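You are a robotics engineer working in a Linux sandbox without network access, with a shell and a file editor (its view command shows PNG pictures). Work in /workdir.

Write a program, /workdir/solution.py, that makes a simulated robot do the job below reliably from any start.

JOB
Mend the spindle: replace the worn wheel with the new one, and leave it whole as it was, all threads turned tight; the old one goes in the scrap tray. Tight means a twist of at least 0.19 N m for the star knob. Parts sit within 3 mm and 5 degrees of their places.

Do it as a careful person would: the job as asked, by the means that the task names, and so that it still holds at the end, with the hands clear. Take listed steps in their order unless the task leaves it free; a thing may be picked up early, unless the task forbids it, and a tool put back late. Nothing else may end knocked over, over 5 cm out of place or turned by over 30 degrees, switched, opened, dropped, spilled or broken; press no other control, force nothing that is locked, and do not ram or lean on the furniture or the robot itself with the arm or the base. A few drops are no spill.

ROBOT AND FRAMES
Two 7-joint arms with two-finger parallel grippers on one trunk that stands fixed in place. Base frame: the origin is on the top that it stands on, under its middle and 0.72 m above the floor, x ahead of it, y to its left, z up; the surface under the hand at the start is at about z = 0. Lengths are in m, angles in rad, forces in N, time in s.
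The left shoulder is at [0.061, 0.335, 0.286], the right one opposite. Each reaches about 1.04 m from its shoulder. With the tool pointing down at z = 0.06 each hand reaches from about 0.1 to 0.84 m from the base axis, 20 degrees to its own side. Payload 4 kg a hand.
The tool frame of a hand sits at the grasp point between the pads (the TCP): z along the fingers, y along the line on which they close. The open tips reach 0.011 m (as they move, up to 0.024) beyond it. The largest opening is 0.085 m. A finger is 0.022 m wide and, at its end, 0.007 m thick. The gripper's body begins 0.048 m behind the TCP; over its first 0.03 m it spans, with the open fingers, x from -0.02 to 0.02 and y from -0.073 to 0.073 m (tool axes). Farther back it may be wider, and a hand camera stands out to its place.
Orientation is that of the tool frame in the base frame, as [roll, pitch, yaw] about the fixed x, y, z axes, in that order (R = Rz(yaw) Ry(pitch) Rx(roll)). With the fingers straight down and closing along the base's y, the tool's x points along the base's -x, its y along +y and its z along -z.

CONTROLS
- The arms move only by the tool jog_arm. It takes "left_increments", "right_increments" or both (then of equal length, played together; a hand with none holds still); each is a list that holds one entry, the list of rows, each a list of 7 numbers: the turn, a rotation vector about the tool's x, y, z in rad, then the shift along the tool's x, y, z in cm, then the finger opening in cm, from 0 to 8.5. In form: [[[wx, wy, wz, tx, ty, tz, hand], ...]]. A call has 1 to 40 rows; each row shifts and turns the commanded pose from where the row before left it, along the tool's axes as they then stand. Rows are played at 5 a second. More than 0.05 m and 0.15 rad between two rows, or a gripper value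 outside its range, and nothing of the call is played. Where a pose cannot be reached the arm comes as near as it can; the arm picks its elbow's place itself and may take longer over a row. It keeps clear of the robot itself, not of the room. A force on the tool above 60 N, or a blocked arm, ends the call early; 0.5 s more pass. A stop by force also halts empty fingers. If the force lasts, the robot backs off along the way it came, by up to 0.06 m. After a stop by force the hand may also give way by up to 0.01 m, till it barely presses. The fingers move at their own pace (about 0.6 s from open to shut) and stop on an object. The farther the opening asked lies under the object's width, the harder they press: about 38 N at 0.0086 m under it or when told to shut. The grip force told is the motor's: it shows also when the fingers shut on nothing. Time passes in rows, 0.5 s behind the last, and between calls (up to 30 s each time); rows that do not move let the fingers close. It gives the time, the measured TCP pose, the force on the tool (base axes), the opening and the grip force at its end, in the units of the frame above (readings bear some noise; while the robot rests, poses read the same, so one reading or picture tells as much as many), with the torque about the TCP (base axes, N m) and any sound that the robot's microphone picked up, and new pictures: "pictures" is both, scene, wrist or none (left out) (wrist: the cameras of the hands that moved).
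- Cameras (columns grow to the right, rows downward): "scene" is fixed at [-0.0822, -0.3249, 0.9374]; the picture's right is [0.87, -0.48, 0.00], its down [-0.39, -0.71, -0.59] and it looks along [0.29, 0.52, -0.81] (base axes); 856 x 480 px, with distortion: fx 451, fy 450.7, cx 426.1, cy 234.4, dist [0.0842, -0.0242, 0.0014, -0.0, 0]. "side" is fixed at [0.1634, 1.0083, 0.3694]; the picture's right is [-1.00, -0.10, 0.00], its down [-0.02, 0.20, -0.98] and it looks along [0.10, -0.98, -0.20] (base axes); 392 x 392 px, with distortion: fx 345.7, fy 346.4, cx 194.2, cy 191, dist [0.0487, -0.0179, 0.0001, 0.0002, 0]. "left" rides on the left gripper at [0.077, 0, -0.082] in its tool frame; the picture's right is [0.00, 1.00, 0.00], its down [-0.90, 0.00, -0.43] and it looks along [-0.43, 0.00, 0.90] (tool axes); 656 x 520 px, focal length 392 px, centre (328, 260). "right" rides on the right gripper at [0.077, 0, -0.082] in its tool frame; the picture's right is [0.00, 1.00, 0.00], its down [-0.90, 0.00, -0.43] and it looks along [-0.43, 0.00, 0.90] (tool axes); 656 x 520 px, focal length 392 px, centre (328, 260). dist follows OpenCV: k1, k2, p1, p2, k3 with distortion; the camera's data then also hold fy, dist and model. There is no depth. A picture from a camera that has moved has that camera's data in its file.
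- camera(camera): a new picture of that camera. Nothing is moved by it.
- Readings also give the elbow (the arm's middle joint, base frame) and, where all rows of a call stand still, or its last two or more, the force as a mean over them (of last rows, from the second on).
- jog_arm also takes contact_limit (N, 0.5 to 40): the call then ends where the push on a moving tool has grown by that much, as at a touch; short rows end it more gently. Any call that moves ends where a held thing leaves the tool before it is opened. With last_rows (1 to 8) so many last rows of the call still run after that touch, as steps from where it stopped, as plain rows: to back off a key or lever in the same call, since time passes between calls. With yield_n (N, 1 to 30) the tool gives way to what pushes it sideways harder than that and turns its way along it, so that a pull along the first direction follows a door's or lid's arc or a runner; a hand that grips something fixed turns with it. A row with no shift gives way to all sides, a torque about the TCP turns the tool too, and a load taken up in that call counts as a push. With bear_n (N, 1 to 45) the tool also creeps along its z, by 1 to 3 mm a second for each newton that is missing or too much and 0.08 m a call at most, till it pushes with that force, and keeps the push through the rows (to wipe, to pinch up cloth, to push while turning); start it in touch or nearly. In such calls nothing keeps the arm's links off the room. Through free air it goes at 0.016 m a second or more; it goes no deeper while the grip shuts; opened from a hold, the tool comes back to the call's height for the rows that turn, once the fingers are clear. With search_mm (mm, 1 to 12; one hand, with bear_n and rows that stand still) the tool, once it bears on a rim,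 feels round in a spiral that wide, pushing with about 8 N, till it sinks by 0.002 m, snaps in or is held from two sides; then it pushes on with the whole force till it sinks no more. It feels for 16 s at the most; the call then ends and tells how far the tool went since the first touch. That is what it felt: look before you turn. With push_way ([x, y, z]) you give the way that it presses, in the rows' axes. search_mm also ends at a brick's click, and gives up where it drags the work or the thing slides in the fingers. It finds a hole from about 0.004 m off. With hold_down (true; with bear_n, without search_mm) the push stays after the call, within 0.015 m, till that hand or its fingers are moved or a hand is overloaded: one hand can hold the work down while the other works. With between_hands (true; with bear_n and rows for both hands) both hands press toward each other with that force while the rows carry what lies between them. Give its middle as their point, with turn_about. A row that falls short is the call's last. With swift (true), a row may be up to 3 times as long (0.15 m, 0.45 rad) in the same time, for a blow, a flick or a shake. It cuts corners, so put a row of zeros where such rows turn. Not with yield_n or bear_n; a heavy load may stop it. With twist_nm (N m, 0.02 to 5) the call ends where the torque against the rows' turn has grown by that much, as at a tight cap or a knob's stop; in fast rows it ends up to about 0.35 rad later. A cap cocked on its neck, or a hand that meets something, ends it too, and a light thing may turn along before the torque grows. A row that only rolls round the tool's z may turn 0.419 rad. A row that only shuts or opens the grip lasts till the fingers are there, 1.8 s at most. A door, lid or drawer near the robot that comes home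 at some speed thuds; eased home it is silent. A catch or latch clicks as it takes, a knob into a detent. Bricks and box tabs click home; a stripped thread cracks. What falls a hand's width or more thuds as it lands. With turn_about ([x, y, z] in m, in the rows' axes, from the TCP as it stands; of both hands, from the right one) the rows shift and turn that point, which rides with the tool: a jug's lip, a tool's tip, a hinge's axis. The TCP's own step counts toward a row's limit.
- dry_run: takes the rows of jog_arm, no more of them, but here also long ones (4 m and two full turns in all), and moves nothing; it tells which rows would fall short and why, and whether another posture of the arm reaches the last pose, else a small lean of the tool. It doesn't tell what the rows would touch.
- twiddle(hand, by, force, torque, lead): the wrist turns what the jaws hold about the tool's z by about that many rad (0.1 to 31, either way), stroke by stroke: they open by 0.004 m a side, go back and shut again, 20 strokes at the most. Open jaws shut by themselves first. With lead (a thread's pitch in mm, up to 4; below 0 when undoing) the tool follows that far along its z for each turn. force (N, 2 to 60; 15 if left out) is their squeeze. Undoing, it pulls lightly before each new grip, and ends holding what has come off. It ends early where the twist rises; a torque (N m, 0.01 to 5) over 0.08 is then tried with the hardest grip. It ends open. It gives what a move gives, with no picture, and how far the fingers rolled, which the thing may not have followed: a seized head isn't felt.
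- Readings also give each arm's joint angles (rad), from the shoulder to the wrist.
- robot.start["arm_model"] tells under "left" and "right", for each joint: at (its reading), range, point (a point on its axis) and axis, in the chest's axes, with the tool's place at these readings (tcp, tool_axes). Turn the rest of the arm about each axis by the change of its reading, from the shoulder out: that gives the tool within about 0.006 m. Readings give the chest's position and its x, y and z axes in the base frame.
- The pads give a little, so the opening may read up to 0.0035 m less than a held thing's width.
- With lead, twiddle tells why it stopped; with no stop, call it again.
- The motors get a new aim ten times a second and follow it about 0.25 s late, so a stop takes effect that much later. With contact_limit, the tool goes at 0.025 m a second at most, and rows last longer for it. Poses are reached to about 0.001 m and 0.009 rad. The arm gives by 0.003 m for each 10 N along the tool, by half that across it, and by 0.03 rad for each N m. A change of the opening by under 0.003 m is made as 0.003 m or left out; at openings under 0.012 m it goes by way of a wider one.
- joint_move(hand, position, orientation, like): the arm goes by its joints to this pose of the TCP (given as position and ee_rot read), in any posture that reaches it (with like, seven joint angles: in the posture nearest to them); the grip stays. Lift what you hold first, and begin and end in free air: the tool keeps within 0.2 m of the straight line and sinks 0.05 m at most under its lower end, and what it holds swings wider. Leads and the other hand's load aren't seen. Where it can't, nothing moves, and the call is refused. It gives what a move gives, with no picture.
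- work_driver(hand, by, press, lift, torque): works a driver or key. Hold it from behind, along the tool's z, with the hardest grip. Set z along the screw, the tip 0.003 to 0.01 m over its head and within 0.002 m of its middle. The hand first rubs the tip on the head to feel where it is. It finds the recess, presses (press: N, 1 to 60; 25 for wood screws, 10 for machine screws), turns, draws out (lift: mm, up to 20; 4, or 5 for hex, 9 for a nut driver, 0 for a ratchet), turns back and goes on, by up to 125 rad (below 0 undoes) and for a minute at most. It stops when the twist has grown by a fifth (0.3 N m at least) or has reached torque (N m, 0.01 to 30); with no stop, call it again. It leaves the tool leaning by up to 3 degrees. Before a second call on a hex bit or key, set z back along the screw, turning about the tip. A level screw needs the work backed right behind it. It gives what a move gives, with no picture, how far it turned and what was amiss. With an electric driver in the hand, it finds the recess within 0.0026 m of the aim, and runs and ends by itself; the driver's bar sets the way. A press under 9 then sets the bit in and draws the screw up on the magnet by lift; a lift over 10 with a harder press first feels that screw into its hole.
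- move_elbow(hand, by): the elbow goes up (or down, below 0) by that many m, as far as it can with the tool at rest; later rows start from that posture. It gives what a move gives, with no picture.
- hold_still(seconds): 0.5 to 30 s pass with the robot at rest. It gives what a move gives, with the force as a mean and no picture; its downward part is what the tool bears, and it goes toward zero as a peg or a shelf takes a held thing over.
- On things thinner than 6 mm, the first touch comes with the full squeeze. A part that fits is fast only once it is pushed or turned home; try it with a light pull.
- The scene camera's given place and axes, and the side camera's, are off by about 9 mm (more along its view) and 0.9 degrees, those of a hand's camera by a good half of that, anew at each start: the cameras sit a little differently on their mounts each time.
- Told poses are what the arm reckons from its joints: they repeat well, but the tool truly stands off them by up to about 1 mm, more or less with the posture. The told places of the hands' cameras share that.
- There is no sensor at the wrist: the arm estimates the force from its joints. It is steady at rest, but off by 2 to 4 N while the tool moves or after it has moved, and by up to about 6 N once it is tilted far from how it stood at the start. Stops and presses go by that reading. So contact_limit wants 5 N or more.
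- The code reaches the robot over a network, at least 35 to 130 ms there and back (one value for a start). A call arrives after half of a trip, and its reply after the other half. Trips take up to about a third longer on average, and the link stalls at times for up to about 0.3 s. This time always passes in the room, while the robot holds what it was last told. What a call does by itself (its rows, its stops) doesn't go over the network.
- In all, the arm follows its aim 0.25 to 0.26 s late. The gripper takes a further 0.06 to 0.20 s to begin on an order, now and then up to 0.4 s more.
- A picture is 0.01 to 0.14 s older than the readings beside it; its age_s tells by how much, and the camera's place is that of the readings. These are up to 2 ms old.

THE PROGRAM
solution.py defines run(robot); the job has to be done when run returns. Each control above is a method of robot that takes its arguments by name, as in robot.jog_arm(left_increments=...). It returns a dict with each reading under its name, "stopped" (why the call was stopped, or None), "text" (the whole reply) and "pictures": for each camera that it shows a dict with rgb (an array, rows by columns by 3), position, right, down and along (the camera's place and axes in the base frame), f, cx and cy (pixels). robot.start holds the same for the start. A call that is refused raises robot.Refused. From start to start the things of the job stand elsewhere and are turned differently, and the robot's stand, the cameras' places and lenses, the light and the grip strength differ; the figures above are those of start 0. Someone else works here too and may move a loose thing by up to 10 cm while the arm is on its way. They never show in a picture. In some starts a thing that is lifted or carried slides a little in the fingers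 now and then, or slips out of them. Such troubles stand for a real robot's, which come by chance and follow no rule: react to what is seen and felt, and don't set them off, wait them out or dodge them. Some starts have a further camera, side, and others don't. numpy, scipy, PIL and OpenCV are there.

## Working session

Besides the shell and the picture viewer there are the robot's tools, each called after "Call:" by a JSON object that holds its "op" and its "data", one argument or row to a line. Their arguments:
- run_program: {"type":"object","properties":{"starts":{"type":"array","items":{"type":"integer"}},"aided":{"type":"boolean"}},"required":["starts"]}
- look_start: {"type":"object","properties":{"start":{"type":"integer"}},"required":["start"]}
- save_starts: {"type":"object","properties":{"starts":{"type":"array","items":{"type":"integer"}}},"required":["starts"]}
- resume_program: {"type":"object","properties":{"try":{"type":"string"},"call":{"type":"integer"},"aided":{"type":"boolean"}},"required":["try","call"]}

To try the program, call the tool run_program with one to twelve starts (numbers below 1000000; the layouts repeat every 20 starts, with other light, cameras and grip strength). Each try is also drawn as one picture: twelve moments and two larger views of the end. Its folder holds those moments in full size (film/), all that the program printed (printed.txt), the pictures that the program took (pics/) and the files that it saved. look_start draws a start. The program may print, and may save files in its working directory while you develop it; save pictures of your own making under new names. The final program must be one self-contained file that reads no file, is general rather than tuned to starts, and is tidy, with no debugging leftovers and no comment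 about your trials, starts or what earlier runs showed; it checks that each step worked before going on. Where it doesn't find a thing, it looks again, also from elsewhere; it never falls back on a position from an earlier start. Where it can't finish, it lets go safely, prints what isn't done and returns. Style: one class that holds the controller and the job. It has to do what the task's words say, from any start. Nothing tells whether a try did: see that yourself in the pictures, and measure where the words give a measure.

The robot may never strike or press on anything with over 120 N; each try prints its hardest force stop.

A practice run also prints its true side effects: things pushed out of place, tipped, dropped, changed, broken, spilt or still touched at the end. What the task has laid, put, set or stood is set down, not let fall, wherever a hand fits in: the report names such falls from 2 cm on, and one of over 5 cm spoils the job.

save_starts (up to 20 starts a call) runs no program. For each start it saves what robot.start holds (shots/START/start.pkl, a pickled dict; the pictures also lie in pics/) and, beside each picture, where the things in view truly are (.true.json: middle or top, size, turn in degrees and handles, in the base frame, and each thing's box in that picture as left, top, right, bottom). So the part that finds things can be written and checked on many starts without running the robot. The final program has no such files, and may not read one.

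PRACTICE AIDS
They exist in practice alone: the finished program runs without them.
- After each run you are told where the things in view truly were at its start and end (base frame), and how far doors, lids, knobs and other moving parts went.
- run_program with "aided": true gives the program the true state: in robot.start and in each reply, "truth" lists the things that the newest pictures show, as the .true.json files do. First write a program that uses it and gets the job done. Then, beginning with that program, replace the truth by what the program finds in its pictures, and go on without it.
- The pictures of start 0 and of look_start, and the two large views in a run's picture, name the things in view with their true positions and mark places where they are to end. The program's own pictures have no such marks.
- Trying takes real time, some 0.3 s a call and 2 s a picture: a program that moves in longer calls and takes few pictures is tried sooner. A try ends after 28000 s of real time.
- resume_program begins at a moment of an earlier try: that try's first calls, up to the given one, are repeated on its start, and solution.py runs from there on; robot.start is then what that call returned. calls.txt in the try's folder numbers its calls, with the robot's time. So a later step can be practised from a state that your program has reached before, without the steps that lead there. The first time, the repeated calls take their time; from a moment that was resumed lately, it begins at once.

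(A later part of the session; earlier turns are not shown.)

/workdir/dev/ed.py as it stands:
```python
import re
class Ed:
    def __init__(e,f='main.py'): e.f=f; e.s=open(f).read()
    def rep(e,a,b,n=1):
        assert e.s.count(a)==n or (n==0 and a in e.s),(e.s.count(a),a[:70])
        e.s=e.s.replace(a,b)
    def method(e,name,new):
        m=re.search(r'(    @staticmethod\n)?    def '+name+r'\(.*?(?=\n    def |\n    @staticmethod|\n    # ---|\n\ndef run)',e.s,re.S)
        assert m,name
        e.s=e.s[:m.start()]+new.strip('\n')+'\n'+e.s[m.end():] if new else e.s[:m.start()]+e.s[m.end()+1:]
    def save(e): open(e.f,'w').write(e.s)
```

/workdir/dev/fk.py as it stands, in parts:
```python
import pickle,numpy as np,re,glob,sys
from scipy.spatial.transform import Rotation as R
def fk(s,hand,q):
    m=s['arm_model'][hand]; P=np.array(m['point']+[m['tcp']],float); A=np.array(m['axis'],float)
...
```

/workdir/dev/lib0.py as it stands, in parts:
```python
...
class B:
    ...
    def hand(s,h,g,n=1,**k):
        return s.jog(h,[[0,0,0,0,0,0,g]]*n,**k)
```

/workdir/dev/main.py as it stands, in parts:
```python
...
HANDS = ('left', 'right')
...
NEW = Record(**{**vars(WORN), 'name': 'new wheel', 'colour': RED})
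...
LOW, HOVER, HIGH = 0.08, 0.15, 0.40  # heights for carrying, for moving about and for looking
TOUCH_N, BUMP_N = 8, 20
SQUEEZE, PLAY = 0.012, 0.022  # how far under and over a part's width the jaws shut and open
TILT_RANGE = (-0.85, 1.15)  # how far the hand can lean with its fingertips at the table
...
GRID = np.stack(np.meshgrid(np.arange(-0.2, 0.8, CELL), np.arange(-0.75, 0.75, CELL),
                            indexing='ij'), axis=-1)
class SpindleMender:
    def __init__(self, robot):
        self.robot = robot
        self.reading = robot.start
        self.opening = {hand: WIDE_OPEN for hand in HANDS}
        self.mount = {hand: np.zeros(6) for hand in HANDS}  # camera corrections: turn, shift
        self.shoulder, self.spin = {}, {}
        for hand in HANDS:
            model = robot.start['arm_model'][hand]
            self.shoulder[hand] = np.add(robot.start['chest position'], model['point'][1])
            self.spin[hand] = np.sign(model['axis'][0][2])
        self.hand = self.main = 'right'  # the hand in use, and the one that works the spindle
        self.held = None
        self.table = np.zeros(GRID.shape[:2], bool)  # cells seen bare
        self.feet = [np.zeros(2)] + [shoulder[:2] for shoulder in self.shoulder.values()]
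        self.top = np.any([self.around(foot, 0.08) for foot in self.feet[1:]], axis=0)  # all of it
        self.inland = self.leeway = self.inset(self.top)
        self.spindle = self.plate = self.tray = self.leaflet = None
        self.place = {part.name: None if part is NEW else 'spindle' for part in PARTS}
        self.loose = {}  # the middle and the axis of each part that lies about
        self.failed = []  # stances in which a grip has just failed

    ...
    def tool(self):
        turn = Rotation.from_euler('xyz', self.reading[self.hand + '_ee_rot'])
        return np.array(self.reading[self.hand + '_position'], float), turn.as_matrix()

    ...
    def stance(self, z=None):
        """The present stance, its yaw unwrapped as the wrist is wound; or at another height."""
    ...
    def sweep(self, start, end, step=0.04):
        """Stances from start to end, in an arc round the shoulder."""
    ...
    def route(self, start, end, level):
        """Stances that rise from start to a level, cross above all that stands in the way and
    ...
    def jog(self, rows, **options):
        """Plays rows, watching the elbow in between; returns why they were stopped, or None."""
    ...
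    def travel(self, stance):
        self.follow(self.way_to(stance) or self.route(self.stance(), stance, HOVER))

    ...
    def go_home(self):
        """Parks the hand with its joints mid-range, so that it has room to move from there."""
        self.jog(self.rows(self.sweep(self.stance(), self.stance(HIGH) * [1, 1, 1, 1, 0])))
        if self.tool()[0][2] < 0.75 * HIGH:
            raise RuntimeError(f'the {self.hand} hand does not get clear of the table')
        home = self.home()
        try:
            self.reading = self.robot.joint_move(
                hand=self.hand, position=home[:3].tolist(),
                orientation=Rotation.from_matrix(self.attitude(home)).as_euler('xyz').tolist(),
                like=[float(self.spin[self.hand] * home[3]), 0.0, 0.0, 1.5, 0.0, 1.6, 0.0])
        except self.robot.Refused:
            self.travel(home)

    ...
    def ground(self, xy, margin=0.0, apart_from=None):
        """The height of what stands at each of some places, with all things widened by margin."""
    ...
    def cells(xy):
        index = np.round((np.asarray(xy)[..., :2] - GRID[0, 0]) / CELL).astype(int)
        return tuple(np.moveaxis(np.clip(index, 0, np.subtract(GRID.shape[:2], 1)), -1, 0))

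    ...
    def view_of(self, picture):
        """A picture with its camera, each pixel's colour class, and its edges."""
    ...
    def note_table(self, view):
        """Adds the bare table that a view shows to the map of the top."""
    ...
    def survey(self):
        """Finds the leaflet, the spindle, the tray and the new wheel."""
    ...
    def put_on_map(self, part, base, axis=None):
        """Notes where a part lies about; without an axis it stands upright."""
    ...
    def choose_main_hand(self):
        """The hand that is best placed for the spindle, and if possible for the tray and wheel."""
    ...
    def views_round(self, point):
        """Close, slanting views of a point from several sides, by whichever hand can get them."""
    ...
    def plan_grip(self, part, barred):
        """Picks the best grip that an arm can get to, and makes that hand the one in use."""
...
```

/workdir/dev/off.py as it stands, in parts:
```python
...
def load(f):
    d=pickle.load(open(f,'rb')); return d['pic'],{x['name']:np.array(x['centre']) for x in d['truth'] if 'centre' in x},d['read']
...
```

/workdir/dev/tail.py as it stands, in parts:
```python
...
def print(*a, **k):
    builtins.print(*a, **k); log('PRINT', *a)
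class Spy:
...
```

Call:
{"op": "run_program", "data": {
  "starts": [1010,1011,1012,1013,1014,1015,1016,1017,1018,1019]
}}

```text
start 1010: the program ran to its end; ended at 762 s after 354 calls; force stops 0; side effects: none; picture: runs/034_start1010/film.png
truly, at the start (base frame, m): spacer ring middle [0.193, 0.07, 0.024], turned -90.0 degrees; new wheel middle [0.321, 0.217, 0.018], turned 8.0 degrees; clamping flange middle [0.193, 0.07, 0.071], turned -90.0 degrees; star knob middle [0.193, 0.07, 0.091], turned -90.0 degrees; worn wheel middle [0.193, 0.07, 0.046], turned -90.0 degrees; scrap tray top [0.218, -0.15, 0.004], turned -90.0 degrees; leaflet middle [0.504, 0.023, 0.133], turned -84.0 degrees; scrap tray middle [0.218, -0.15, 0.013], turned -90.0 degrees
truly, at the end (base frame, m): spacer ring middle [0.193, 0.07, 0.024], turned -90.0 degrees; new wheel middle [0.193, 0.069, 0.046], turned -14.0 degrees; clamping flange middle [0.193, 0.07, 0.071], turned -21.0 degrees; star knob middle [0.193, 0.07, 0.091], turned 152.0 degrees; worn wheel middle [0.219, -0.15, 0.022], turned -98.0 degrees; scrap tray top [0.218, -0.15, 0.004], turned -90.0 degrees
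The spindle is mended and the worn wheel is in the scrap tray.

start 1011: the program ran to its end; ended at 741 s after 340 calls; force stops 0; side effects: none; picture: runs/034_start1011/film.png
truly, at the start (base frame, m): new wheel middle [0.338, 0.23, 0.018], turned 73.0 degrees; clamping flange middle [0.243, 0.02, 0.071], turned -90.0 degrees; star knob middle [0.243, 0.02, 0.091], turned -90.0 degrees; worn wheel middle [0.243, 0.02, 0.046], turned -90.0 degrees; scrap tray top [0.268, -0.2, 0.004], turned -90.0 degrees; leaflet middle [0.561, -0.081, 0.133], turned -101.0 degrees; scrap tray middle [0.268, -0.2, 0.013], turned -90.0 degrees
truly, at the end (base frame, m): spacer ring middle [0.243, 0.02, 0.024], turned -90.0 degrees; new wheel middle [0.243, 0.02, 0.046], turned 34.0 degrees; clamping flange middle [0.243, 0.02, 0.071], turned -90.0 degrees; star knob middle [0.243, 0.02, 0.091], turned 150.0 degrees; worn wheel middle [0.268, -0.198, 0.022], turned -99.0 degrees; scrap tray top [0.268, -0.2, 0.004], turned -90.0 degrees
The spindle is mended and the worn wheel is in the scrap tray.

start 1012: the program ran to its end; ended at 766 s after 368 calls; force stops 0; side effects: none; picture: runs/034_start1012/film.png
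truly, at the start (base frame, m): spacer ring middle [0.243, 0.02, 0.024], turned -90.0 degrees; new wheel middle [0.356, 0.151, 0.018], turned -1.0 degrees; clamping flange middle [0.243, 0.02, 0.071], turned -90.0 degrees; star knob middle [0.243, 0.02, 0.091], turned -90.0 degrees; worn wheel middle [0.243, 0.02, 0.046], turned -90.0 degrees; scrap tray top [0.268, -0.2, 0.004], turned -90.0 degrees; leaflet middle [0.539, 0.003, 0.133], turned -91.0 degrees; scrap tray middle [0.268, -0.2, 0.013], turned -90.0 degrees
truly, at the end (base frame, m): spacer ring middle [0.243, 0.02, 0.024], turned -90.0 degrees; new wheel middle [0.244, 0.02, 0.046], turned -30.0 degrees; clamping flange middle [0.243, 0.02, 0.071], turned -90.0 degrees; star knob middle [0.243, 0.02, 0.091], turned 79.0 degrees; worn wheel middle [0.268, -0.196, 0.022], turned -81.0 degrees; scrap tray top [0.268, -0.2, 0.004], turned -90.0 degrees
The spindle is mended and the worn wheel is in the scrap tray.

start 1013: the program ran to its end; ended at 741 s after 343 calls; force stops 0; side effects: none; picture: runs/034_start1013/film.png
truly, at the start (base frame, m): spacer ring middle [0.243, -0.03, 0.024], turned -90.0 degrees; new wheel middle [0.374, 0.029, 0.018], turned -81.0 degrees; clamping flange middle [0.243, -0.03, 0.071], turned -90.0 degrees; star knob middle [0.243, -0.03, 0.091], turned -90.0 degrees; worn wheel middle [0.243, -0.03, 0.046], turned -90.0 degrees; scrap tray top [0.268, -0.25, 0.004], turned -90.0 degrees; leaflet middle [0.548, 0.033, 0.133], turned -92.0 degrees; scrap tray middle [0.268, -0.25, 0.013], turned -90.0 degrees
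truly, at the end (base frame, m): spacer ring middle [0.243, -0.03, 0.024], turned -90.0 degrees; new wheel middle [0.243, -0.03, 0.046], turned -101.0 degrees; clamping flange middle [0.243, -0.03, 0.071], turned -90.0 degrees; star knob middle [0.243, -0.03, 0.091], turned 154.0 degrees; worn wheel middle [0.268, -0.244, 0.022], turned -79.0 degrees; scrap tray top [0.268, -0.25, 0.004], turned -90.0 degrees
The spindle is mended and the worn wheel is in the scrap tray.

start 1014: the program ran to its end; ended at 927 s after 482 calls; force stops 0; side effects: none; picture: runs/034_start1014/film.png
truly, at the start (base frame, m): spacer ring middle [0.193, 0.02, 0.024], turned -90.0 degrees; new wheel middle [0.28, 0.185, 0.018], turned -25.0 degrees; clamping flange middle [0.193, 0.02, 0.071], turned -90.0 degrees; star knob middle [0.193, 0.02, 0.091], turned -90.0 degrees; worn wheel middle [0.193, 0.02, 0.046], turned -90.0 degrees; scrap tray top [0.218, -0.2, 0.004], turned -90.0 degrees; leaflet middle [0.522, 0.029, 0.133], turned -84.0 degrees; scrap tray middle [0.218, -0.2, 0.013], turned -90.0 degrees
truly, at the end (base frame, m): spacer ring middle [0.193, 0.02, 0.024], turned -91.0 degrees; new wheel middle [0.193, 0.02, 0.046], turned -22.0 degrees; clamping flange middle [0.193, 0.02, 0.071], turned -94.0 degrees; star knob middle [0.193, 0.02, 0.091], turned 145.0 degrees; worn wheel middle [0.221, -0.199, 0.022], turned -128.0 degrees; scrap tray top [0.218, -0.201, 0.004], turned -90.0 degrees
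worn wheel: the worn wheel is not where it was
The spindle is mended and the worn wheel is in the scrap tray.

start 1015: the program ran to its end; ended at 738 s after 366 calls; force stops 0; side effects: none; picture: runs/034_start1015/film.png
truly, at the start (base frame, m): spacer ring middle [0.243, -0.03, 0.024], turned -90.0 degrees; new wheel middle [0.353, 0.129, 0.018], turned 97.0 degrees; clamping flange middle [0.243, -0.03, 0.071], turned -90.0 degrees; star knob middle [0.243, -0.03, 0.091], turned -90.0 degrees; worn wheel middle [0.243, -0.03, 0.046], turned -90.0 degrees; scrap tray top [0.268, -0.25, 0.004], turned -90.0 degrees; leaflet middle [0.536, 0.082, 0.133], turned -81.0 degrees; scrap tray middle [0.268, -0.25, 0.013], turned -90.0 degrees
truly, at the end (base frame, m): spacer ring middle [0.243, -0.03, 0.024], turned -90.0 degrees; new wheel middle [0.243, -0.03, 0.046], turned 69.0 degrees; clamping flange middle [0.243, -0.03, 0.071], turned -90.0 degrees; star knob middle [0.243, -0.03, 0.091], turned 153.0 degrees; worn wheel middle [0.269, -0.247, 0.022], turned -97.0 degrees; scrap tray top [0.268, -0.251, 0.004], turned -90.0 degrees; leaflet middle [0.536, 0.082, 0.133], turned -81.0 degrees
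The spindle is mended and the worn wheel is in the scrap tray.

start 1016: the program ran to its end; ended at 954 s after 499 calls; force stops 0; side effects: none; picture: runs/034_start1016/film.png
truly, at the start (base frame, m): spacer ring middle [0.243, 0.02, 0.024], turned -90.0 degrees; new wheel middle [0.274, 0.31, 0.018], turned -110.0 degrees; clamping flange middle [0.243, 0.02, 0.071], turned -90.0 degrees; star knob middle [0.243, 0.02, 0.091], turned -90.0 degrees; worn wheel middle [0.243, 0.02, 0.046], turned -90.0 degrees; scrap tray top [0.268, -0.2, 0.004], turned -90.0 degrees; leaflet middle [0.53, 0.008, 0.133], turned -75.0 degrees; scrap tray middle [0.268, -0.2, 0.013], turned -90.0 degrees
truly, at the end (base frame, m): spacer ring middle [0.243, 0.02, 0.024], turned -90.0 degrees; new wheel middle [0.243, 0.021, 0.046], turned -95.0 degrees; clamping flange middle [0.243, 0.02, 0.071], turned -90.0 degrees; star knob middle [0.243, 0.02, 0.091], turned 100.0 degrees; worn wheel middle [0.269, -0.197, 0.022], turned -116.0 degrees; scrap tray top [0.268, -0.2, 0.004], turned -90.0 degrees
new wheel: the new wheel is not where it was
new wheel: the right hand does not get clear of the table
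new wheel: the right hand does not get clear of the table
new wheel: the right hand does not get clear of the table
new wheel: the right hand does not get clear of the table
new wheel: the right hand does not get clear of the table
new wheel: the right hand does not get clear of the table
new wheel: the right hand does not get clear of the table
new wheel: the right hand does not get clear of the table
new wheel: the right hand does not get clear of the table
new wheel: the right hand does not get clear of the table
The spindle is mended and the worn wheel is in the scrap tray.

start 1017: the program ran to its end; ended at 807 s after 386 calls; force stops 0; side effects: none; picture: runs/034_start1017/film.png
truly, at the start (base frame, m): spacer ring middle [0.243, 0.02, 0.024], turned -90.0 degrees; new wheel middle [0.217, 0.158, 0.018], turned -37.0 degrees; clamping flange middle [0.243, 0.02, 0.071], turned -90.0 degrees; star knob middle [0.243, 0.02, 0.091], turned -90.0 degrees; worn wheel middle [0.243, 0.02, 0.046], turned -90.0 degrees; scrap tray top [0.268, -0.2, 0.004], turned -90.0 degrees; leaflet middle [0.509, -0.059, 0.133], turned -107.0 degrees; scrap tray middle [0.268, -0.2, 0.013], turned -90.0 degrees
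truly, at the end (base frame, m): spacer ring middle [0.243, 0.02, 0.024], turned -90.0 degrees; new wheel middle [0.243, 0.02, 0.046], turned -47.0 degrees; clamping flange middle [0.243, 0.02, 0.071], turned -90.0 degrees; star knob middle [0.243, 0.02, 0.091], turned 148.0 degrees; worn wheel middle [0.266, -0.196, 0.022], turned -129.0 degrees; scrap tray top [0.268, -0.2, 0.004], turned -90.0 degrees
The spindle is mended and the worn wheel is in the scrap tray.

start 1018: the program ran to its end; ended at 822 s after 383 calls; force stops 0; side effects: none; picture: runs/034_start1018/film.png
truly, at the start (base frame, m): spacer ring middle [0.243, 0.02, 0.024], turned -90.0 degrees; new wheel middle [0.108, 0.04, 0.018], turned 64.0 degrees; clamping flange middle [0.243, 0.02, 0.071], turned -90.0 degrees; star knob middle [0.243, 0.02, 0.091], turned -90.0 degrees; worn wheel middle [0.243, 0.02, 0.046], turned -90.0 degrees; scrap tray top [0.268, -0.2, 0.004], turned -90.0 degrees; leaflet middle [0.548, 0.049, 0.133], turned -102.0 degrees; scrap tray middle [0.268, -0.2, 0.013], turned -90.0 degrees
truly, at the end (base frame, m): spacer ring middle [0.243, 0.02, 0.024], turned -90.0 degrees; new wheel middle [0.243, 0.02, 0.046], turned 84.0 degrees; clamping flange middle [0.243, 0.02, 0.071], turned -91.0 degrees; star knob middle [0.243, 0.02, 0.091], turned 96.0 degrees; worn wheel middle [0.27, -0.198, 0.022], turned -77.0 degrees; scrap tray top [0.268, -0.2, 0.004], turned -90.0 degrees
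star knob: the star knob is not where it was
The spindle is mended and the worn wheel is in the scrap tray.

start 1019: the program ran to its end; ended at 854 s after 444 calls; force stops 0; side effects: none; picture: runs/034_start1019/film.png
truly, at the start (base frame, m): new wheel middle [0.063, 0.222, 0.018], turned -42.0 degrees; clamping flange middle [0.193, -0.03, 0.071], turned -90.0 degrees; star knob middle [0.193, -0.03, 0.091], turned -90.0 degrees; worn wheel middle [0.193, -0.03, 0.046], turned -90.0 degrees; scrap tray top [0.218, -0.25, 0.004], turned -90.0 degrees; leaflet middle [0.503, -0.022, 0.133], turned -87.0 degrees; scrap tray middle [0.218, -0.25, 0.013], turned -90.0 degrees
truly, at the end (base frame, m): spacer ring middle [0.193, -0.03, 0.024], turned -90.0 degrees; new wheel middle [0.193, -0.03, 0.046], turned -27.0 degrees; clamping flange middle [0.193, -0.03, 0.071], turned -107.0 degrees; star knob middle [0.193, -0.03, 0.091], turned 96.0 degrees; worn wheel middle [0.22, -0.249, 0.022], turned -95.0 degrees; scrap tray top [0.218, -0.25, 0.004], turned -90.0 degrees
The spindle is mended and the worn wheel is in the scrap tray.
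```

View /workdir/runs/034_start1016/film.png

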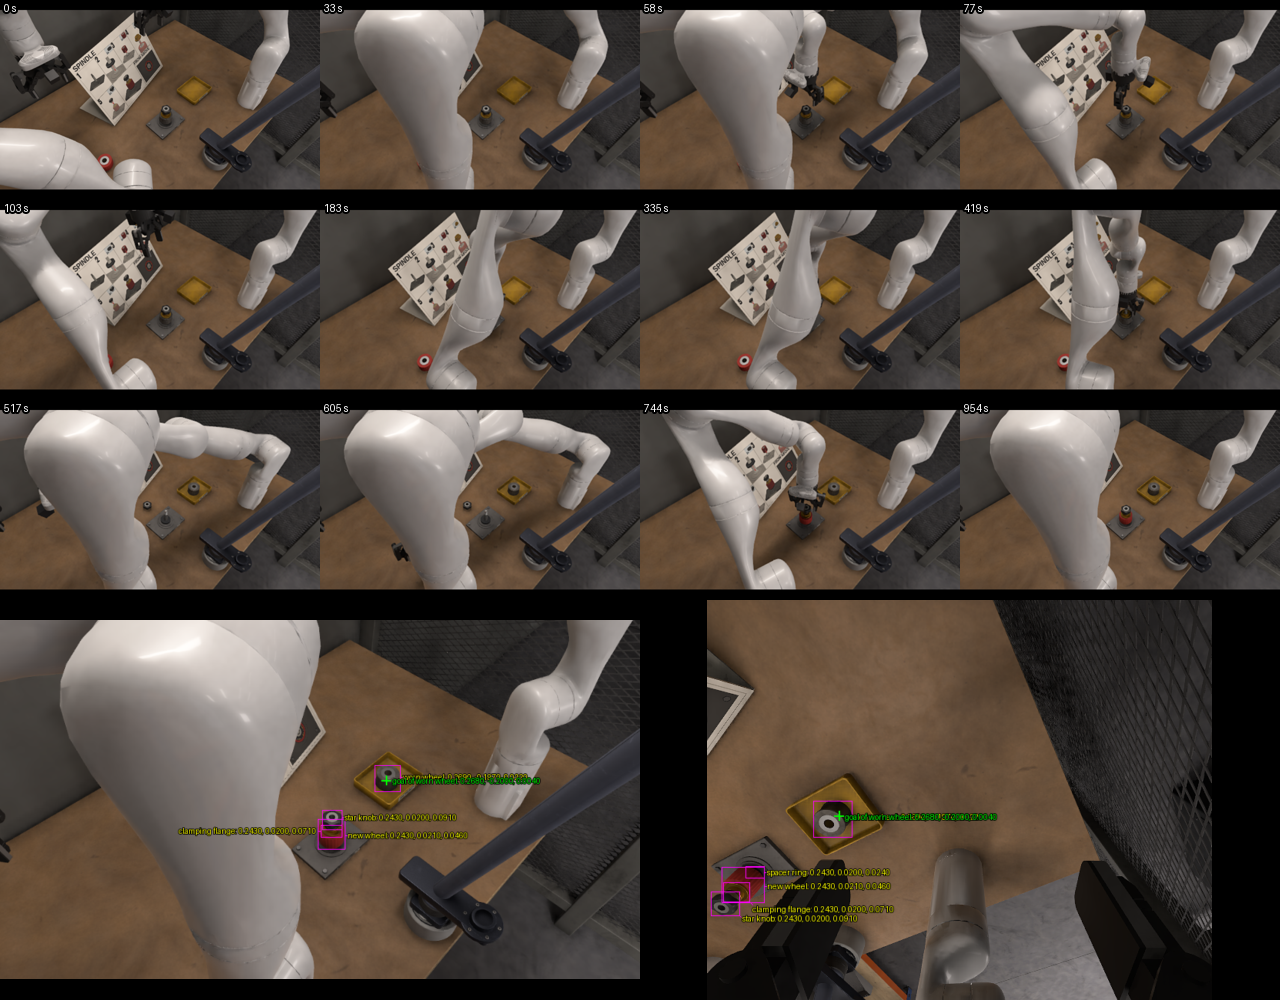

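```bash
cd /workdir; awk '$1>=215 && $1<=345' runs/034_start1016/calls.txt | awk '{printf "%s:%s:%s ", $1,$2,substr($4,1,3)} END {print ""}' | fold -w 200; ls runs/034_start1016/pics | tr '\n' ' ' | sed 's/[0-9a-z_]*\.json //g' | fold -w 200
```

```text
215:444.0:jog 216:444.7:jog 217:445.5:jog 218:446.2:jog 219:447.6:jog 220:449.7:jog 221:449.8:dry 222:449.9:dry 223:452.6:jog 224:453.8:jog 225:453.8:cam 226:453.9:cam 227:457.0:jog 228:458.1:jog 229:
458.2:dry 230:463.3:jog 231:463.4:cam 232:463.6:dry 233:463.7:dry 234:464.8:jog 235:464.9:cam 236:465.2:dry 237:468.7:jog 238:471.0:jog 239:472.0:jog 240:472.0:dry 241:472.1:dry 242:473.9:jog 243:476.
4:jog 244:478.1:jog 245:480.4:jog 246:483.1:jog 247:483.1:cam 248:485.2:jog 249:485.3:cam 250:486.6:jog 251:486.6:dry 252:490.5:jog 253:491.4:jog 254:493.1:jog 255:494.0:jog 256:494.9:jog 257:495.8:jo
g 258:496.8:jog 259:497.7:jog 260:498.5:jog 261:499.5:jog 262:500.4:jog 263:501.4:jog 264:502.3:jog 265:503.3:jog 266:504.2:jog 267:505.1:jog 268:506.1:jog 269:506.9:jog 270:507.8:jog 271:508.8:jog 27
2:509.6:jog 273:510.5:jog 274:511.4:jog 275:512.2:jog 276:513.2:jog 277:514.1:jog 278:514.9:jog 279:515.9:jog 280:516.8:jog 281:517.8:jog 282:518.8:jog 283:519.7:jog 284:520.5:jog 285:525.6:joi 286:52
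5.7:dry 287:525.8:dry 288:527.5:jog 289:530.0:jog 290:532.1:jog 291:533.6:jog 292:533.6:cam 293:533.7:dry 294:533.8:dry 295:536.5:jog 296:537.5:jog 297:537.5:cam 298:537.6:dry 299:537.7:dry 300:540.2:
jog 301:542.6:jog 302:544.7:jog 303:544.7:cam 304:559.5:dry 305:559.5:dry 306:561.9:jog 307:563.2:jog 308:563.3:cam 309:563.3:dry 310:563.4:dry 311:566.1:jog 312:567.1:jog 313:567.1:cam 314:567.2:dry 
315:567.3:dry 316:569.8:jog 317:572.5:jog 318:574.3:jog 319:574.3:cam 320:590.3:dry 321:590.4:dry 322:593.0:jog 323:595.3:jog 324:597.4:jog 325:598.6:jog 326:598.6:cam 327:598.9:dry 328:598.9:dry 329:
599.9:jog 330:600.7:jog 331:600.8:cam 332:601.0:dry 333:601.1:dry 334:602.3:jog 335:603.6:jog 336:605.1:jog 337:605.1:cam 338:605.3:dry 339:605.3:dry 340:608.1:jog 341:611.0:jog 342:613.9:jog 343:613.
9:cam 344:614.0:dry 345:614.1:dry 
000_left.png 000_right.png 000_scene.png 000_side.png 016_right.png 021_right.png 031_right.png 037_right.png 041_right.png 048_right.png 052_right.png 058_right.png 062_right.png 073_left.png 079_lef
t.png 083_left.png 090_left.png 094_left.png 100_left.png 104_left.png 110_left.png 114_left.png 124_left.png 135_left.png 140_left.png 147_left.png 154_left.png 161_left.png 168_left.png 178_left.png
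 188_left.png 197_left.png 210_left.png 215_left.png 218_left.png 231_left.png 236_left.png 239_left.png 253_left.png 254_left.png 259_left.png 264_left.png 276_right.png 278_right.png 323_right.png 3
28_right.png 335_right.png 340_right.png 345_right.png 352_right.png 359_right.png 364_right.png 371_right.png 377_right.png 384_right.png 400_left.png 402_left.png 410_left.png 417_left.png 429_left.
png 433_left.png 435_left.png 439_left.png 444_left.png 455_left.png 459_left.png 461_left.png 470_left.png 475_left.png 482_left.png 489_left.png 496_left.png 501_left.png 507_left.png 513_left.png 5
36_left.png 
```

```bash
cd /workdir/dev; cat > d7.py <<'E'

def run(robot):
    m = SpindleMender.__new__(SpindleMender)
    r = robot.start
    for k in ('left_position', 'left_ee_rot', 'left_elbow', 'right_position', 'right_ee_rot', 'right_elbow', 'right_joint angles'): print(k, r[k])
    m.robot, m.reading, m.hand = robot, r, 'right'
    m.opening = {h: 0.085 for h in HANDS}
    m.shoulder = {'left': np.array([0.061, 0.335, 0.286]), 'right': np.array([0.061, -0.335, 0.286])}
    m.spin = {'left': -1, 'right': -1}
    rows = m.rows(m.sweep(m.stance(), m.stance(HIGH) * [1, 1, 1, 1, 0]))
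    print(robot.dry_run(right_increments=[rows])['text'][:600])
    r = robot.jog_arm(right_increments=[rows], pictures='both')
    print(r['text'][:900])
E
cat main.py d7.py > ../solution.py
```

```text
(no output)
```

Call:
{"op": "resume_program", "data": {
  "try": "034_start1016",
  "call": 250
}}

```text
start 1016: the program ran to its end; ended at 489 s after 2 calls; force stops 0; side effects: none; picture: runs/035_start1016/film.png
truly, at the start (base frame, m): spacer ring middle [0.243, 0.02, 0.024], turned -90.0 degrees; new wheel middle [0.274, 0.31, 0.018], turned -110.0 degrees; clamping flange middle [0.243, 0.02, 0.071], turned -90.0 degrees; star knob middle [0.243, 0.02, 0.091], turned -90.0 degrees; worn wheel middle [0.243, 0.02, 0.046], turned -90.0 degrees; scrap tray top [0.268, -0.2, 0.004], turned -90.0 degrees; leaflet middle [0.53, 0.008, 0.133], turned -75.0 degrees; scrap tray middle [0.268, -0.2, 0.013], turned -90.0 degrees
truly, at the end (base frame, m): spacer ring middle [0.243, 0.02, 0.024], turned -90.0 degrees; new wheel middle [0.325, 0.311, 0.018], turned -109.0 degrees; clamping flange middle [0.331, 0.133, 0.007], turned -66.0 degrees; star knob middle [0.356, 0.02, 0.013], turned 47.0 degrees; worn wheel middle [0.269, -0.197, 0.022], turned -116.0 degrees; scrap tray top [0.268, -0.2, 0.004], turned -90.0 degrees; leaflet middle [0.53, 0.008, 0.133], turned -75.0 degrees
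left_position [0.3065, 0.5015, 0.4023]
left_ee_rot [-3.136, -0.004, 0.595]
left_elbow [0.037, 0.338, 0.7058]
right_position [0.2744, 0.3093, 0.0675]
right_ee_rot [3.14, -0.002, 1.25]
right_elbow [0.226, 0.0108, 0.4667]
right_joint angles [1.133, 1.131, -0.356, 0.778, 0.339, 1.274, -0.143]
right hand would fall short: row 6, 7, 8, 9 (row 6: joint 4 at its end (1 is at the shoulder); short by 0.016 m and 0.0 rad; no clear posture reaches the last pose from here; it does with the tool turned by [0.489, -0.157, 0.0] rad about the base axes)
time_s: 488.5
left_position: [0.3065, 0.5015, 0.4023]
left_ee_rot: [-3.136, -0.004, 0.595]
left_contact_force: [-0.2, -0.2, 0.7]
left_torque: [0.23, 0.13, 0.07]
left_grip_width: 0.0664
left_grasp_force: 0.1
left_joint angles: [0.052, -0.065, 0.614, 1.606, 0.044, 1.585, -0.033]
left_elbow: [0.037, 0.338, 0.7058]
right_position: [0.2741, 0.3085, 0.274]
right_ee_rot: [3.14, -0.005, 1.249]
right_contact_force: [-0.4, -1.4, -0.4]
right_torque: [0.31, -0.02, -0.26]
right_grip_width: 0.0853
right_grasp_force: 0.0
right_joint angles: [1.243, 1.148, -0.321, 0.026, 0.319, 1.963, -0.002]
right_elbow: [0.1891, 0.031, 0.46]
right hand out of reach, approached as far as the arm can: row 6 (row 6: joint 4 at its end (1 is at the shoulder); short by 0.016 m and 0.0 rad)
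right joints allow a turn about the tool's z of: [2.967, -2.967]
chest position: [-0.0002, -0.0001, 0.2859]
chest axes: [[1.0, 0.0, 0.0
```

```bash
cd /workdir/dev; cp main.py main_034.py; python3 - <<'E'
from ed import Ed
e = Ed()
e.rep('''        self.jog(self.rows(self.sweep(self.stance(), self.stance(HIGH) * [1, 1, 1, 1, 0])))
        if self.tool()[0][2] < 0.75 * HIGH:
            raise RuntimeError(f'the {self.hand} hand does not get clear of the table')
        home = self.home()
''', '''        home, above = self.home(), self.stance(HIGH) * [1, 1, 1, 1, 0]
        outward = above[:2] - self.shoulder[self.hand][:2]
        above[:2] -= outward * max(1 - HIGH_REACH / np.linalg.norm(outward), 0)
        self.jog(self.rows(self.route(self.stance(), above, HOVER)))
        if self.tool()[0][2] < 0.75 * HIGH:
            self.travel(home)
''')
e.rep('''TOUCH_N, BUMP_N = 8, 20
''', '''HIGH_REACH = 0.52  # how far from its shoulder a hand can be up there
TOUCH_N, BUMP_N = 8, 20
''')
e.save()
E
cat main.py tail.py > ../solution.py; sed -n '/def go_home/,/room for the hand/p' main.py
```

```text
    def go_home(self):
        """Parks the hand with its joints mid-range, so that it has room to move from there."""
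        home, above = self.home(), self.stance(HIGH) * [1, 1, 1, 1, 0]
        outward = above[:2] - self.shoulder[self.hand][:2]
        above[:2] -= outward * max(1 - HIGH_REACH / np.linalg.norm(outward), 0)
        self.jog(self.rows(self.route(self.stance(), above, HOVER)))
        if self.tool()[0][2] < 0.75 * HIGH:
            self.travel(home)
        try:
            self.reading = self.robot.joint_move(
                hand=self.hand, position=home[:3].tolist(),
                orientation=Rotation.from_matrix(self.attitude(home)).as_euler('xyz').tolist(),
                like=[float(self.spin[self.hand] * home[3]), 0.0, 0.0, 1.5, 0.0, 1.6, 0.0])
        except self.robot.Refused:
            self.travel(home)

    # ---------------------------------------------------------------- room for the hand
```

Call:
{"op": "run_program", "data": {
  "starts": [1016,136,156,122],
  "aided": true
}}

```text
start 1016: the program ran to its end; ended at 851 s after 426 calls; force stops 0; side effects: none; picture: runs/036_start1016/film.png
truly, at the start (base frame, m): spacer ring middle [0.243, 0.02, 0.024], turned -90.0 degrees; new wheel middle [0.274, 0.31, 0.018], turned -110.0 degrees; clamping flange middle [0.243, 0.02, 0.071], turned -90.0 degrees; star knob middle [0.243, 0.02, 0.091], turned -90.0 degrees; worn wheel middle [0.243, 0.02, 0.046], turned -90.0 degrees; scrap tray top [0.268, -0.2, 0.004], turned -90.0 degrees; leaflet middle [0.53, 0.008, 0.133], turned -75.0 degrees; scrap tray middle [0.268, -0.2, 0.013], turned -90.0 degrees
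truly, at the end (base frame, m): spacer ring middle [0.243, 0.02, 0.024], turned -90.0 degrees; new wheel middle [0.243, 0.021, 0.046], turned -151.0 degrees; clamping flange middle [0.243, 0.02, 0.071], turned -90.0 degrees; star knob middle [0.243, 0.02, 0.091], turned 121.0 degrees; worn wheel middle [0.271, -0.198, 0.022], turned -103.0 degrees; scrap tray top [0.268, -0.2, 0.004], turned -90.0 degrees
The spindle is mended and the worn wheel is in the scrap tray.

start 136: the program ran to its end; ended at 928 s after 446 calls; force stops 0; side effects: none; picture: runs/036_start136/film.png
truly, at the start (base frame, m): spacer ring middle [0.243, 0.02, 0.024], turned -90.0 degrees; new wheel middle [0.274, 0.31, 0.018], turned -110.0 degrees; clamping flange middle [0.243, 0.02, 0.071], turned -90.0 degrees; star knob middle [0.243, 0.02, 0.091], turned -90.0 degrees; worn wheel middle [0.243, 0.02, 0.046], turned -90.0 degrees; scrap tray top [0.268, -0.2, 0.004], turned -90.0 degrees; leaflet middle [0.53, 0.008, 0.133], turned -75.0 degrees; scrap tray middle [0.268, -0.2, 0.013], turned -90.0 degrees
truly, at the end (base frame, m): spacer ring middle [0.243, 0.02, 0.024], turned -91.0 degrees; new wheel middle [0.243, 0.02, 0.046], turned -166.0 degrees; clamping flange middle [0.243, 0.02, 0.071], turned 30.0 degrees; star knob middle [0.243, 0.02, 0.091], turned 152.0 degrees; worn wheel middle [0.268, -0.196, 0.022], turned -82.0 degrees; scrap tray top [0.268, -0.2, 0.004], turned -90.0 degrees
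clamping flange: the clamping flange is not where it was
The spindle is mended and the worn wheel is in the scrap tray.

start 156: the program ran to its end; ended at 994 s after 535 calls; force stops 0; side effects: none; picture: runs/036_start156/film.png
truly, at the start (base frame, m): new wheel middle [0.275, 0.31, 0.018], turned -110.0 degrees; clamping flange middle [0.243, 0.02, 0.071], turned -90.0 degrees; star knob middle [0.243, 0.02, 0.091], turned -90.0 degrees; worn wheel middle [0.243, 0.02, 0.046], turned -90.0 degrees; scrap tray top [0.268, -0.2, 0.004], turned -90.0 degrees; leaflet middle [0.53, 0.008, 0.133], turned -75.0 degrees; scrap tray middle [0.268, -0.2, 0.013], turned -90.0 degrees
truly, at the end (base frame, m): spacer ring middle [0.243, 0.02, 0.024], turned -90.0 degrees; new wheel middle [0.243, 0.02, 0.046], turned 139.0 degrees; clamping flange middle [0.243, 0.02, 0.071], turned -141.0 degrees; star knob middle [0.243, 0.02, 0.091], turned 150.0 degrees; worn wheel middle [0.268, -0.199, 0.022], turned -99.0 degrees; scrap tray top [0.268, -0.2, 0.004], turned -90.0 degrees
clamping flange: the left hand stopped on its way: stopped in row 6 (left hand): the held thing left the tool; the commanded pose is now the measured one
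new wheel: the left hand stopped on its way: stopped in row 3 (left hand): the held thing left the tool; the commanded pose is now the measured one
The spindle is mended and the worn wheel is in the scrap tray.

start 122: the program ran to its end; ended at 801 s after 396 calls; force stops 0; side effects: none; picture: runs/036_start122/film.png
truly, at the start (base frame, m): spacer ring middle [0.193, 0.07, 0.024], turned -90.0 degrees; new wheel middle [0.155, 0.366, 0.018], turned -24.0 degrees; clamping flange middle [0.193, 0.07, 0.071], turned -90.0 degrees; star knob middle [0.193, 0.07, 0.091], turned -90.0 degrees; worn wheel middle [0.193, 0.07, 0.046], turned -90.0 degrees; scrap tray top [0.218, -0.15, 0.004], turned -90.0 degrees; leaflet middle [0.49, 0.023, 0.133], turned -77.0 degrees; scrap tray middle [0.218, -0.15, 0.013], turned -90.0 degrees
truly, at the end (base frame, m): spacer ring middle [0.193, 0.07, 0.024], turned -90.0 degrees; new wheel middle [0.193, 0.07, 0.046], turned -103.0 degrees; clamping flange middle [0.193, 0.07, 0.071], turned -141.0 degrees; star knob middle [0.193, 0.07, 0.091], turned -88.0 degrees; worn wheel middle [0.217, -0.148, 0.022], turned -81.0 degrees; scrap tray top [0.218, -0.15, 0.004], turned -90.0 degrees
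The spindle is mended and the worn wheel is in the scrap tray.
```

```bash
cd /workdir/dev; cat > d7.py <<'E'

def run(robot):
    import pickle
    first = pickle.load(open('/workdir/shots/16/start.pkl', 'rb')) if False else None
    m = SpindleMender.__new__(SpindleMender)
    m.robot, m.reading, m.hand = robot, robot.start, 'right'
    m.opening = {h: 0.085 for h in HANDS}
    m.shoulder = {'left': np.array([0.061, 0.335, 0.286]), 'right': np.array([0.061, -0.335, 0.286])}
    m.spin = SPIN
    m.held = m.spindle = m.plate = m.tray = m.leaflet = None; m.loose = {}
    m.inland = m.leeway = np.ones(GRID.shape[:2])
    print('stance', m.stance())
    m.go_home()
    print('home', m.home(), m.stance(), m.reading['right_joint angles'], m.reading['stopped'])
E
python3 - <<'E'
import pickle, numpy as np
s = pickle.load(open('/workdir/shots/16/start.pkl','rb'))
sp = {h: float(np.sign(s['arm_model'][h]['axis'][0][2])) for h in ('left','right')}
t = open('/workdir/dev/d7.py').read().replace('SPIN', repr(sp)).replace("    import pickle\n    first = pickle.load(open('/workdir/shots/16/start.pkl', 'rb')) if False else None\n", '')
open('/workdir/dev/d7.py','w').write(t); print(sp)
E
cat main.py d7.py > ../solution.py
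```

```text
{'left': -1.0, 'right': 1.0}
```

Call:
{"op": "resume_program", "data": {
  "try": "034_start1016",
  "call": 250
}}

```text
start 1016: the program ran to its end; ended at 494 s after 2 calls; force stops 0; side effects: none; picture: runs/037_start1016/film.png
truly, at the start (base frame, m): spacer ring middle [0.243, 0.02, 0.024], turned -90.0 degrees; new wheel middle [0.274, 0.31, 0.018], turned -110.0 degrees; clamping flange middle [0.243, 0.02, 0.071], turned -90.0 degrees; star knob middle [0.243, 0.02, 0.091], turned -90.0 degrees; worn wheel middle [0.243, 0.02, 0.046], turned -90.0 degrees; scrap tray top [0.268, -0.2, 0.004], turned -90.0 degrees; leaflet middle [0.53, 0.008, 0.133], turned -75.0 degrees; scrap tray middle [0.268, -0.2, 0.013], turned -90.0 degrees
truly, at the end (base frame, m): spacer ring middle [0.243, 0.02, 0.024], turned -90.0 degrees; new wheel middle [0.325, 0.311, 0.018], turned -109.0 degrees; clamping flange middle [0.331, 0.133, 0.007], turned -66.0 degrees; star knob middle [0.356, 0.02, 0.013], turned 47.0 degrees; worn wheel middle [0.269, -0.197, 0.022], turned -116.0 degrees; scrap tray top [0.268, -0.2, 0.004], turned -90.0 degrees
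stance [0.2744     0.3093     0.0675     1.24999681 0.002     ]
home [ 0.30860068 -0.50439274  0.4        -0.6         0.        ] [ 0.3083     -0.5048      0.3999     -0.60000259  0.001     ] [-0.394, -0.033, 0.213, 1.593, 0.009, 1.58, 0.007] None
```

```bash
cd /workdir/dev; cat > d8.py <<'E'

def run(robot):
    spy = Spy(robot); m = SpindleMender(spy); spy.m = m
    for picture in robot.start['pictures'].values():
        m.note_table(m.view_of(picture))
    for m.hand in HANDS:
        m.go_home()
    m.survey(); m.choose_main_hand()
    for m.hand in HANDS:
        m.go_home()
    w0 = m.loose[NEW.name].base[:2].copy()
    m.use = lambda hand: setattr(m, 'hand', hand)
    m.travel = lambda stance: None
    m.look = lambda: 1
    steps = np.arange(-0.12, 0.121, 0.03)
    builtins.print('wheel', w0, 'main', m.main, ' rows x down, cols y; hand tilt views')
    for dx in steps:
        line = f'{w0[0] + dx:5.2f} '
        for dy in steps:
            xy = w0 + [dx, dy]
            m.loose.clear()
            if np.hypot(dx, dy) > 0.125: line += '      '; continue
            if min(np.linalg.norm(xy - f) for f in m.feet) < 0.08: line += ' foot '; continue
            if m.ground(xy[None], 0.027)[0] > 0: line += ' occ  '; continue
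            if m.inland[m.cells(xy)] < 0.02: line += ' edge '; continue
            nv = len(m.views_round(np.r_[xy, 0.026]))
            m.put_on_map(NEW, np.r_[xy, 0.0])
            try:
                g = SpindleMender.plan_grip(m, NEW, set())
                line += f' {g.hand[0]}{g.stance[4] * 10:+.0f}v{nv}'
            except RuntimeError:
                line += f' XXXv{nv}'
        builtins.print(line)
    builtins.print('y', (w0[1] + steps).round(2))
E
cat main.py tail.py d8.py > ../solution.py
```

```text
(no output)
```

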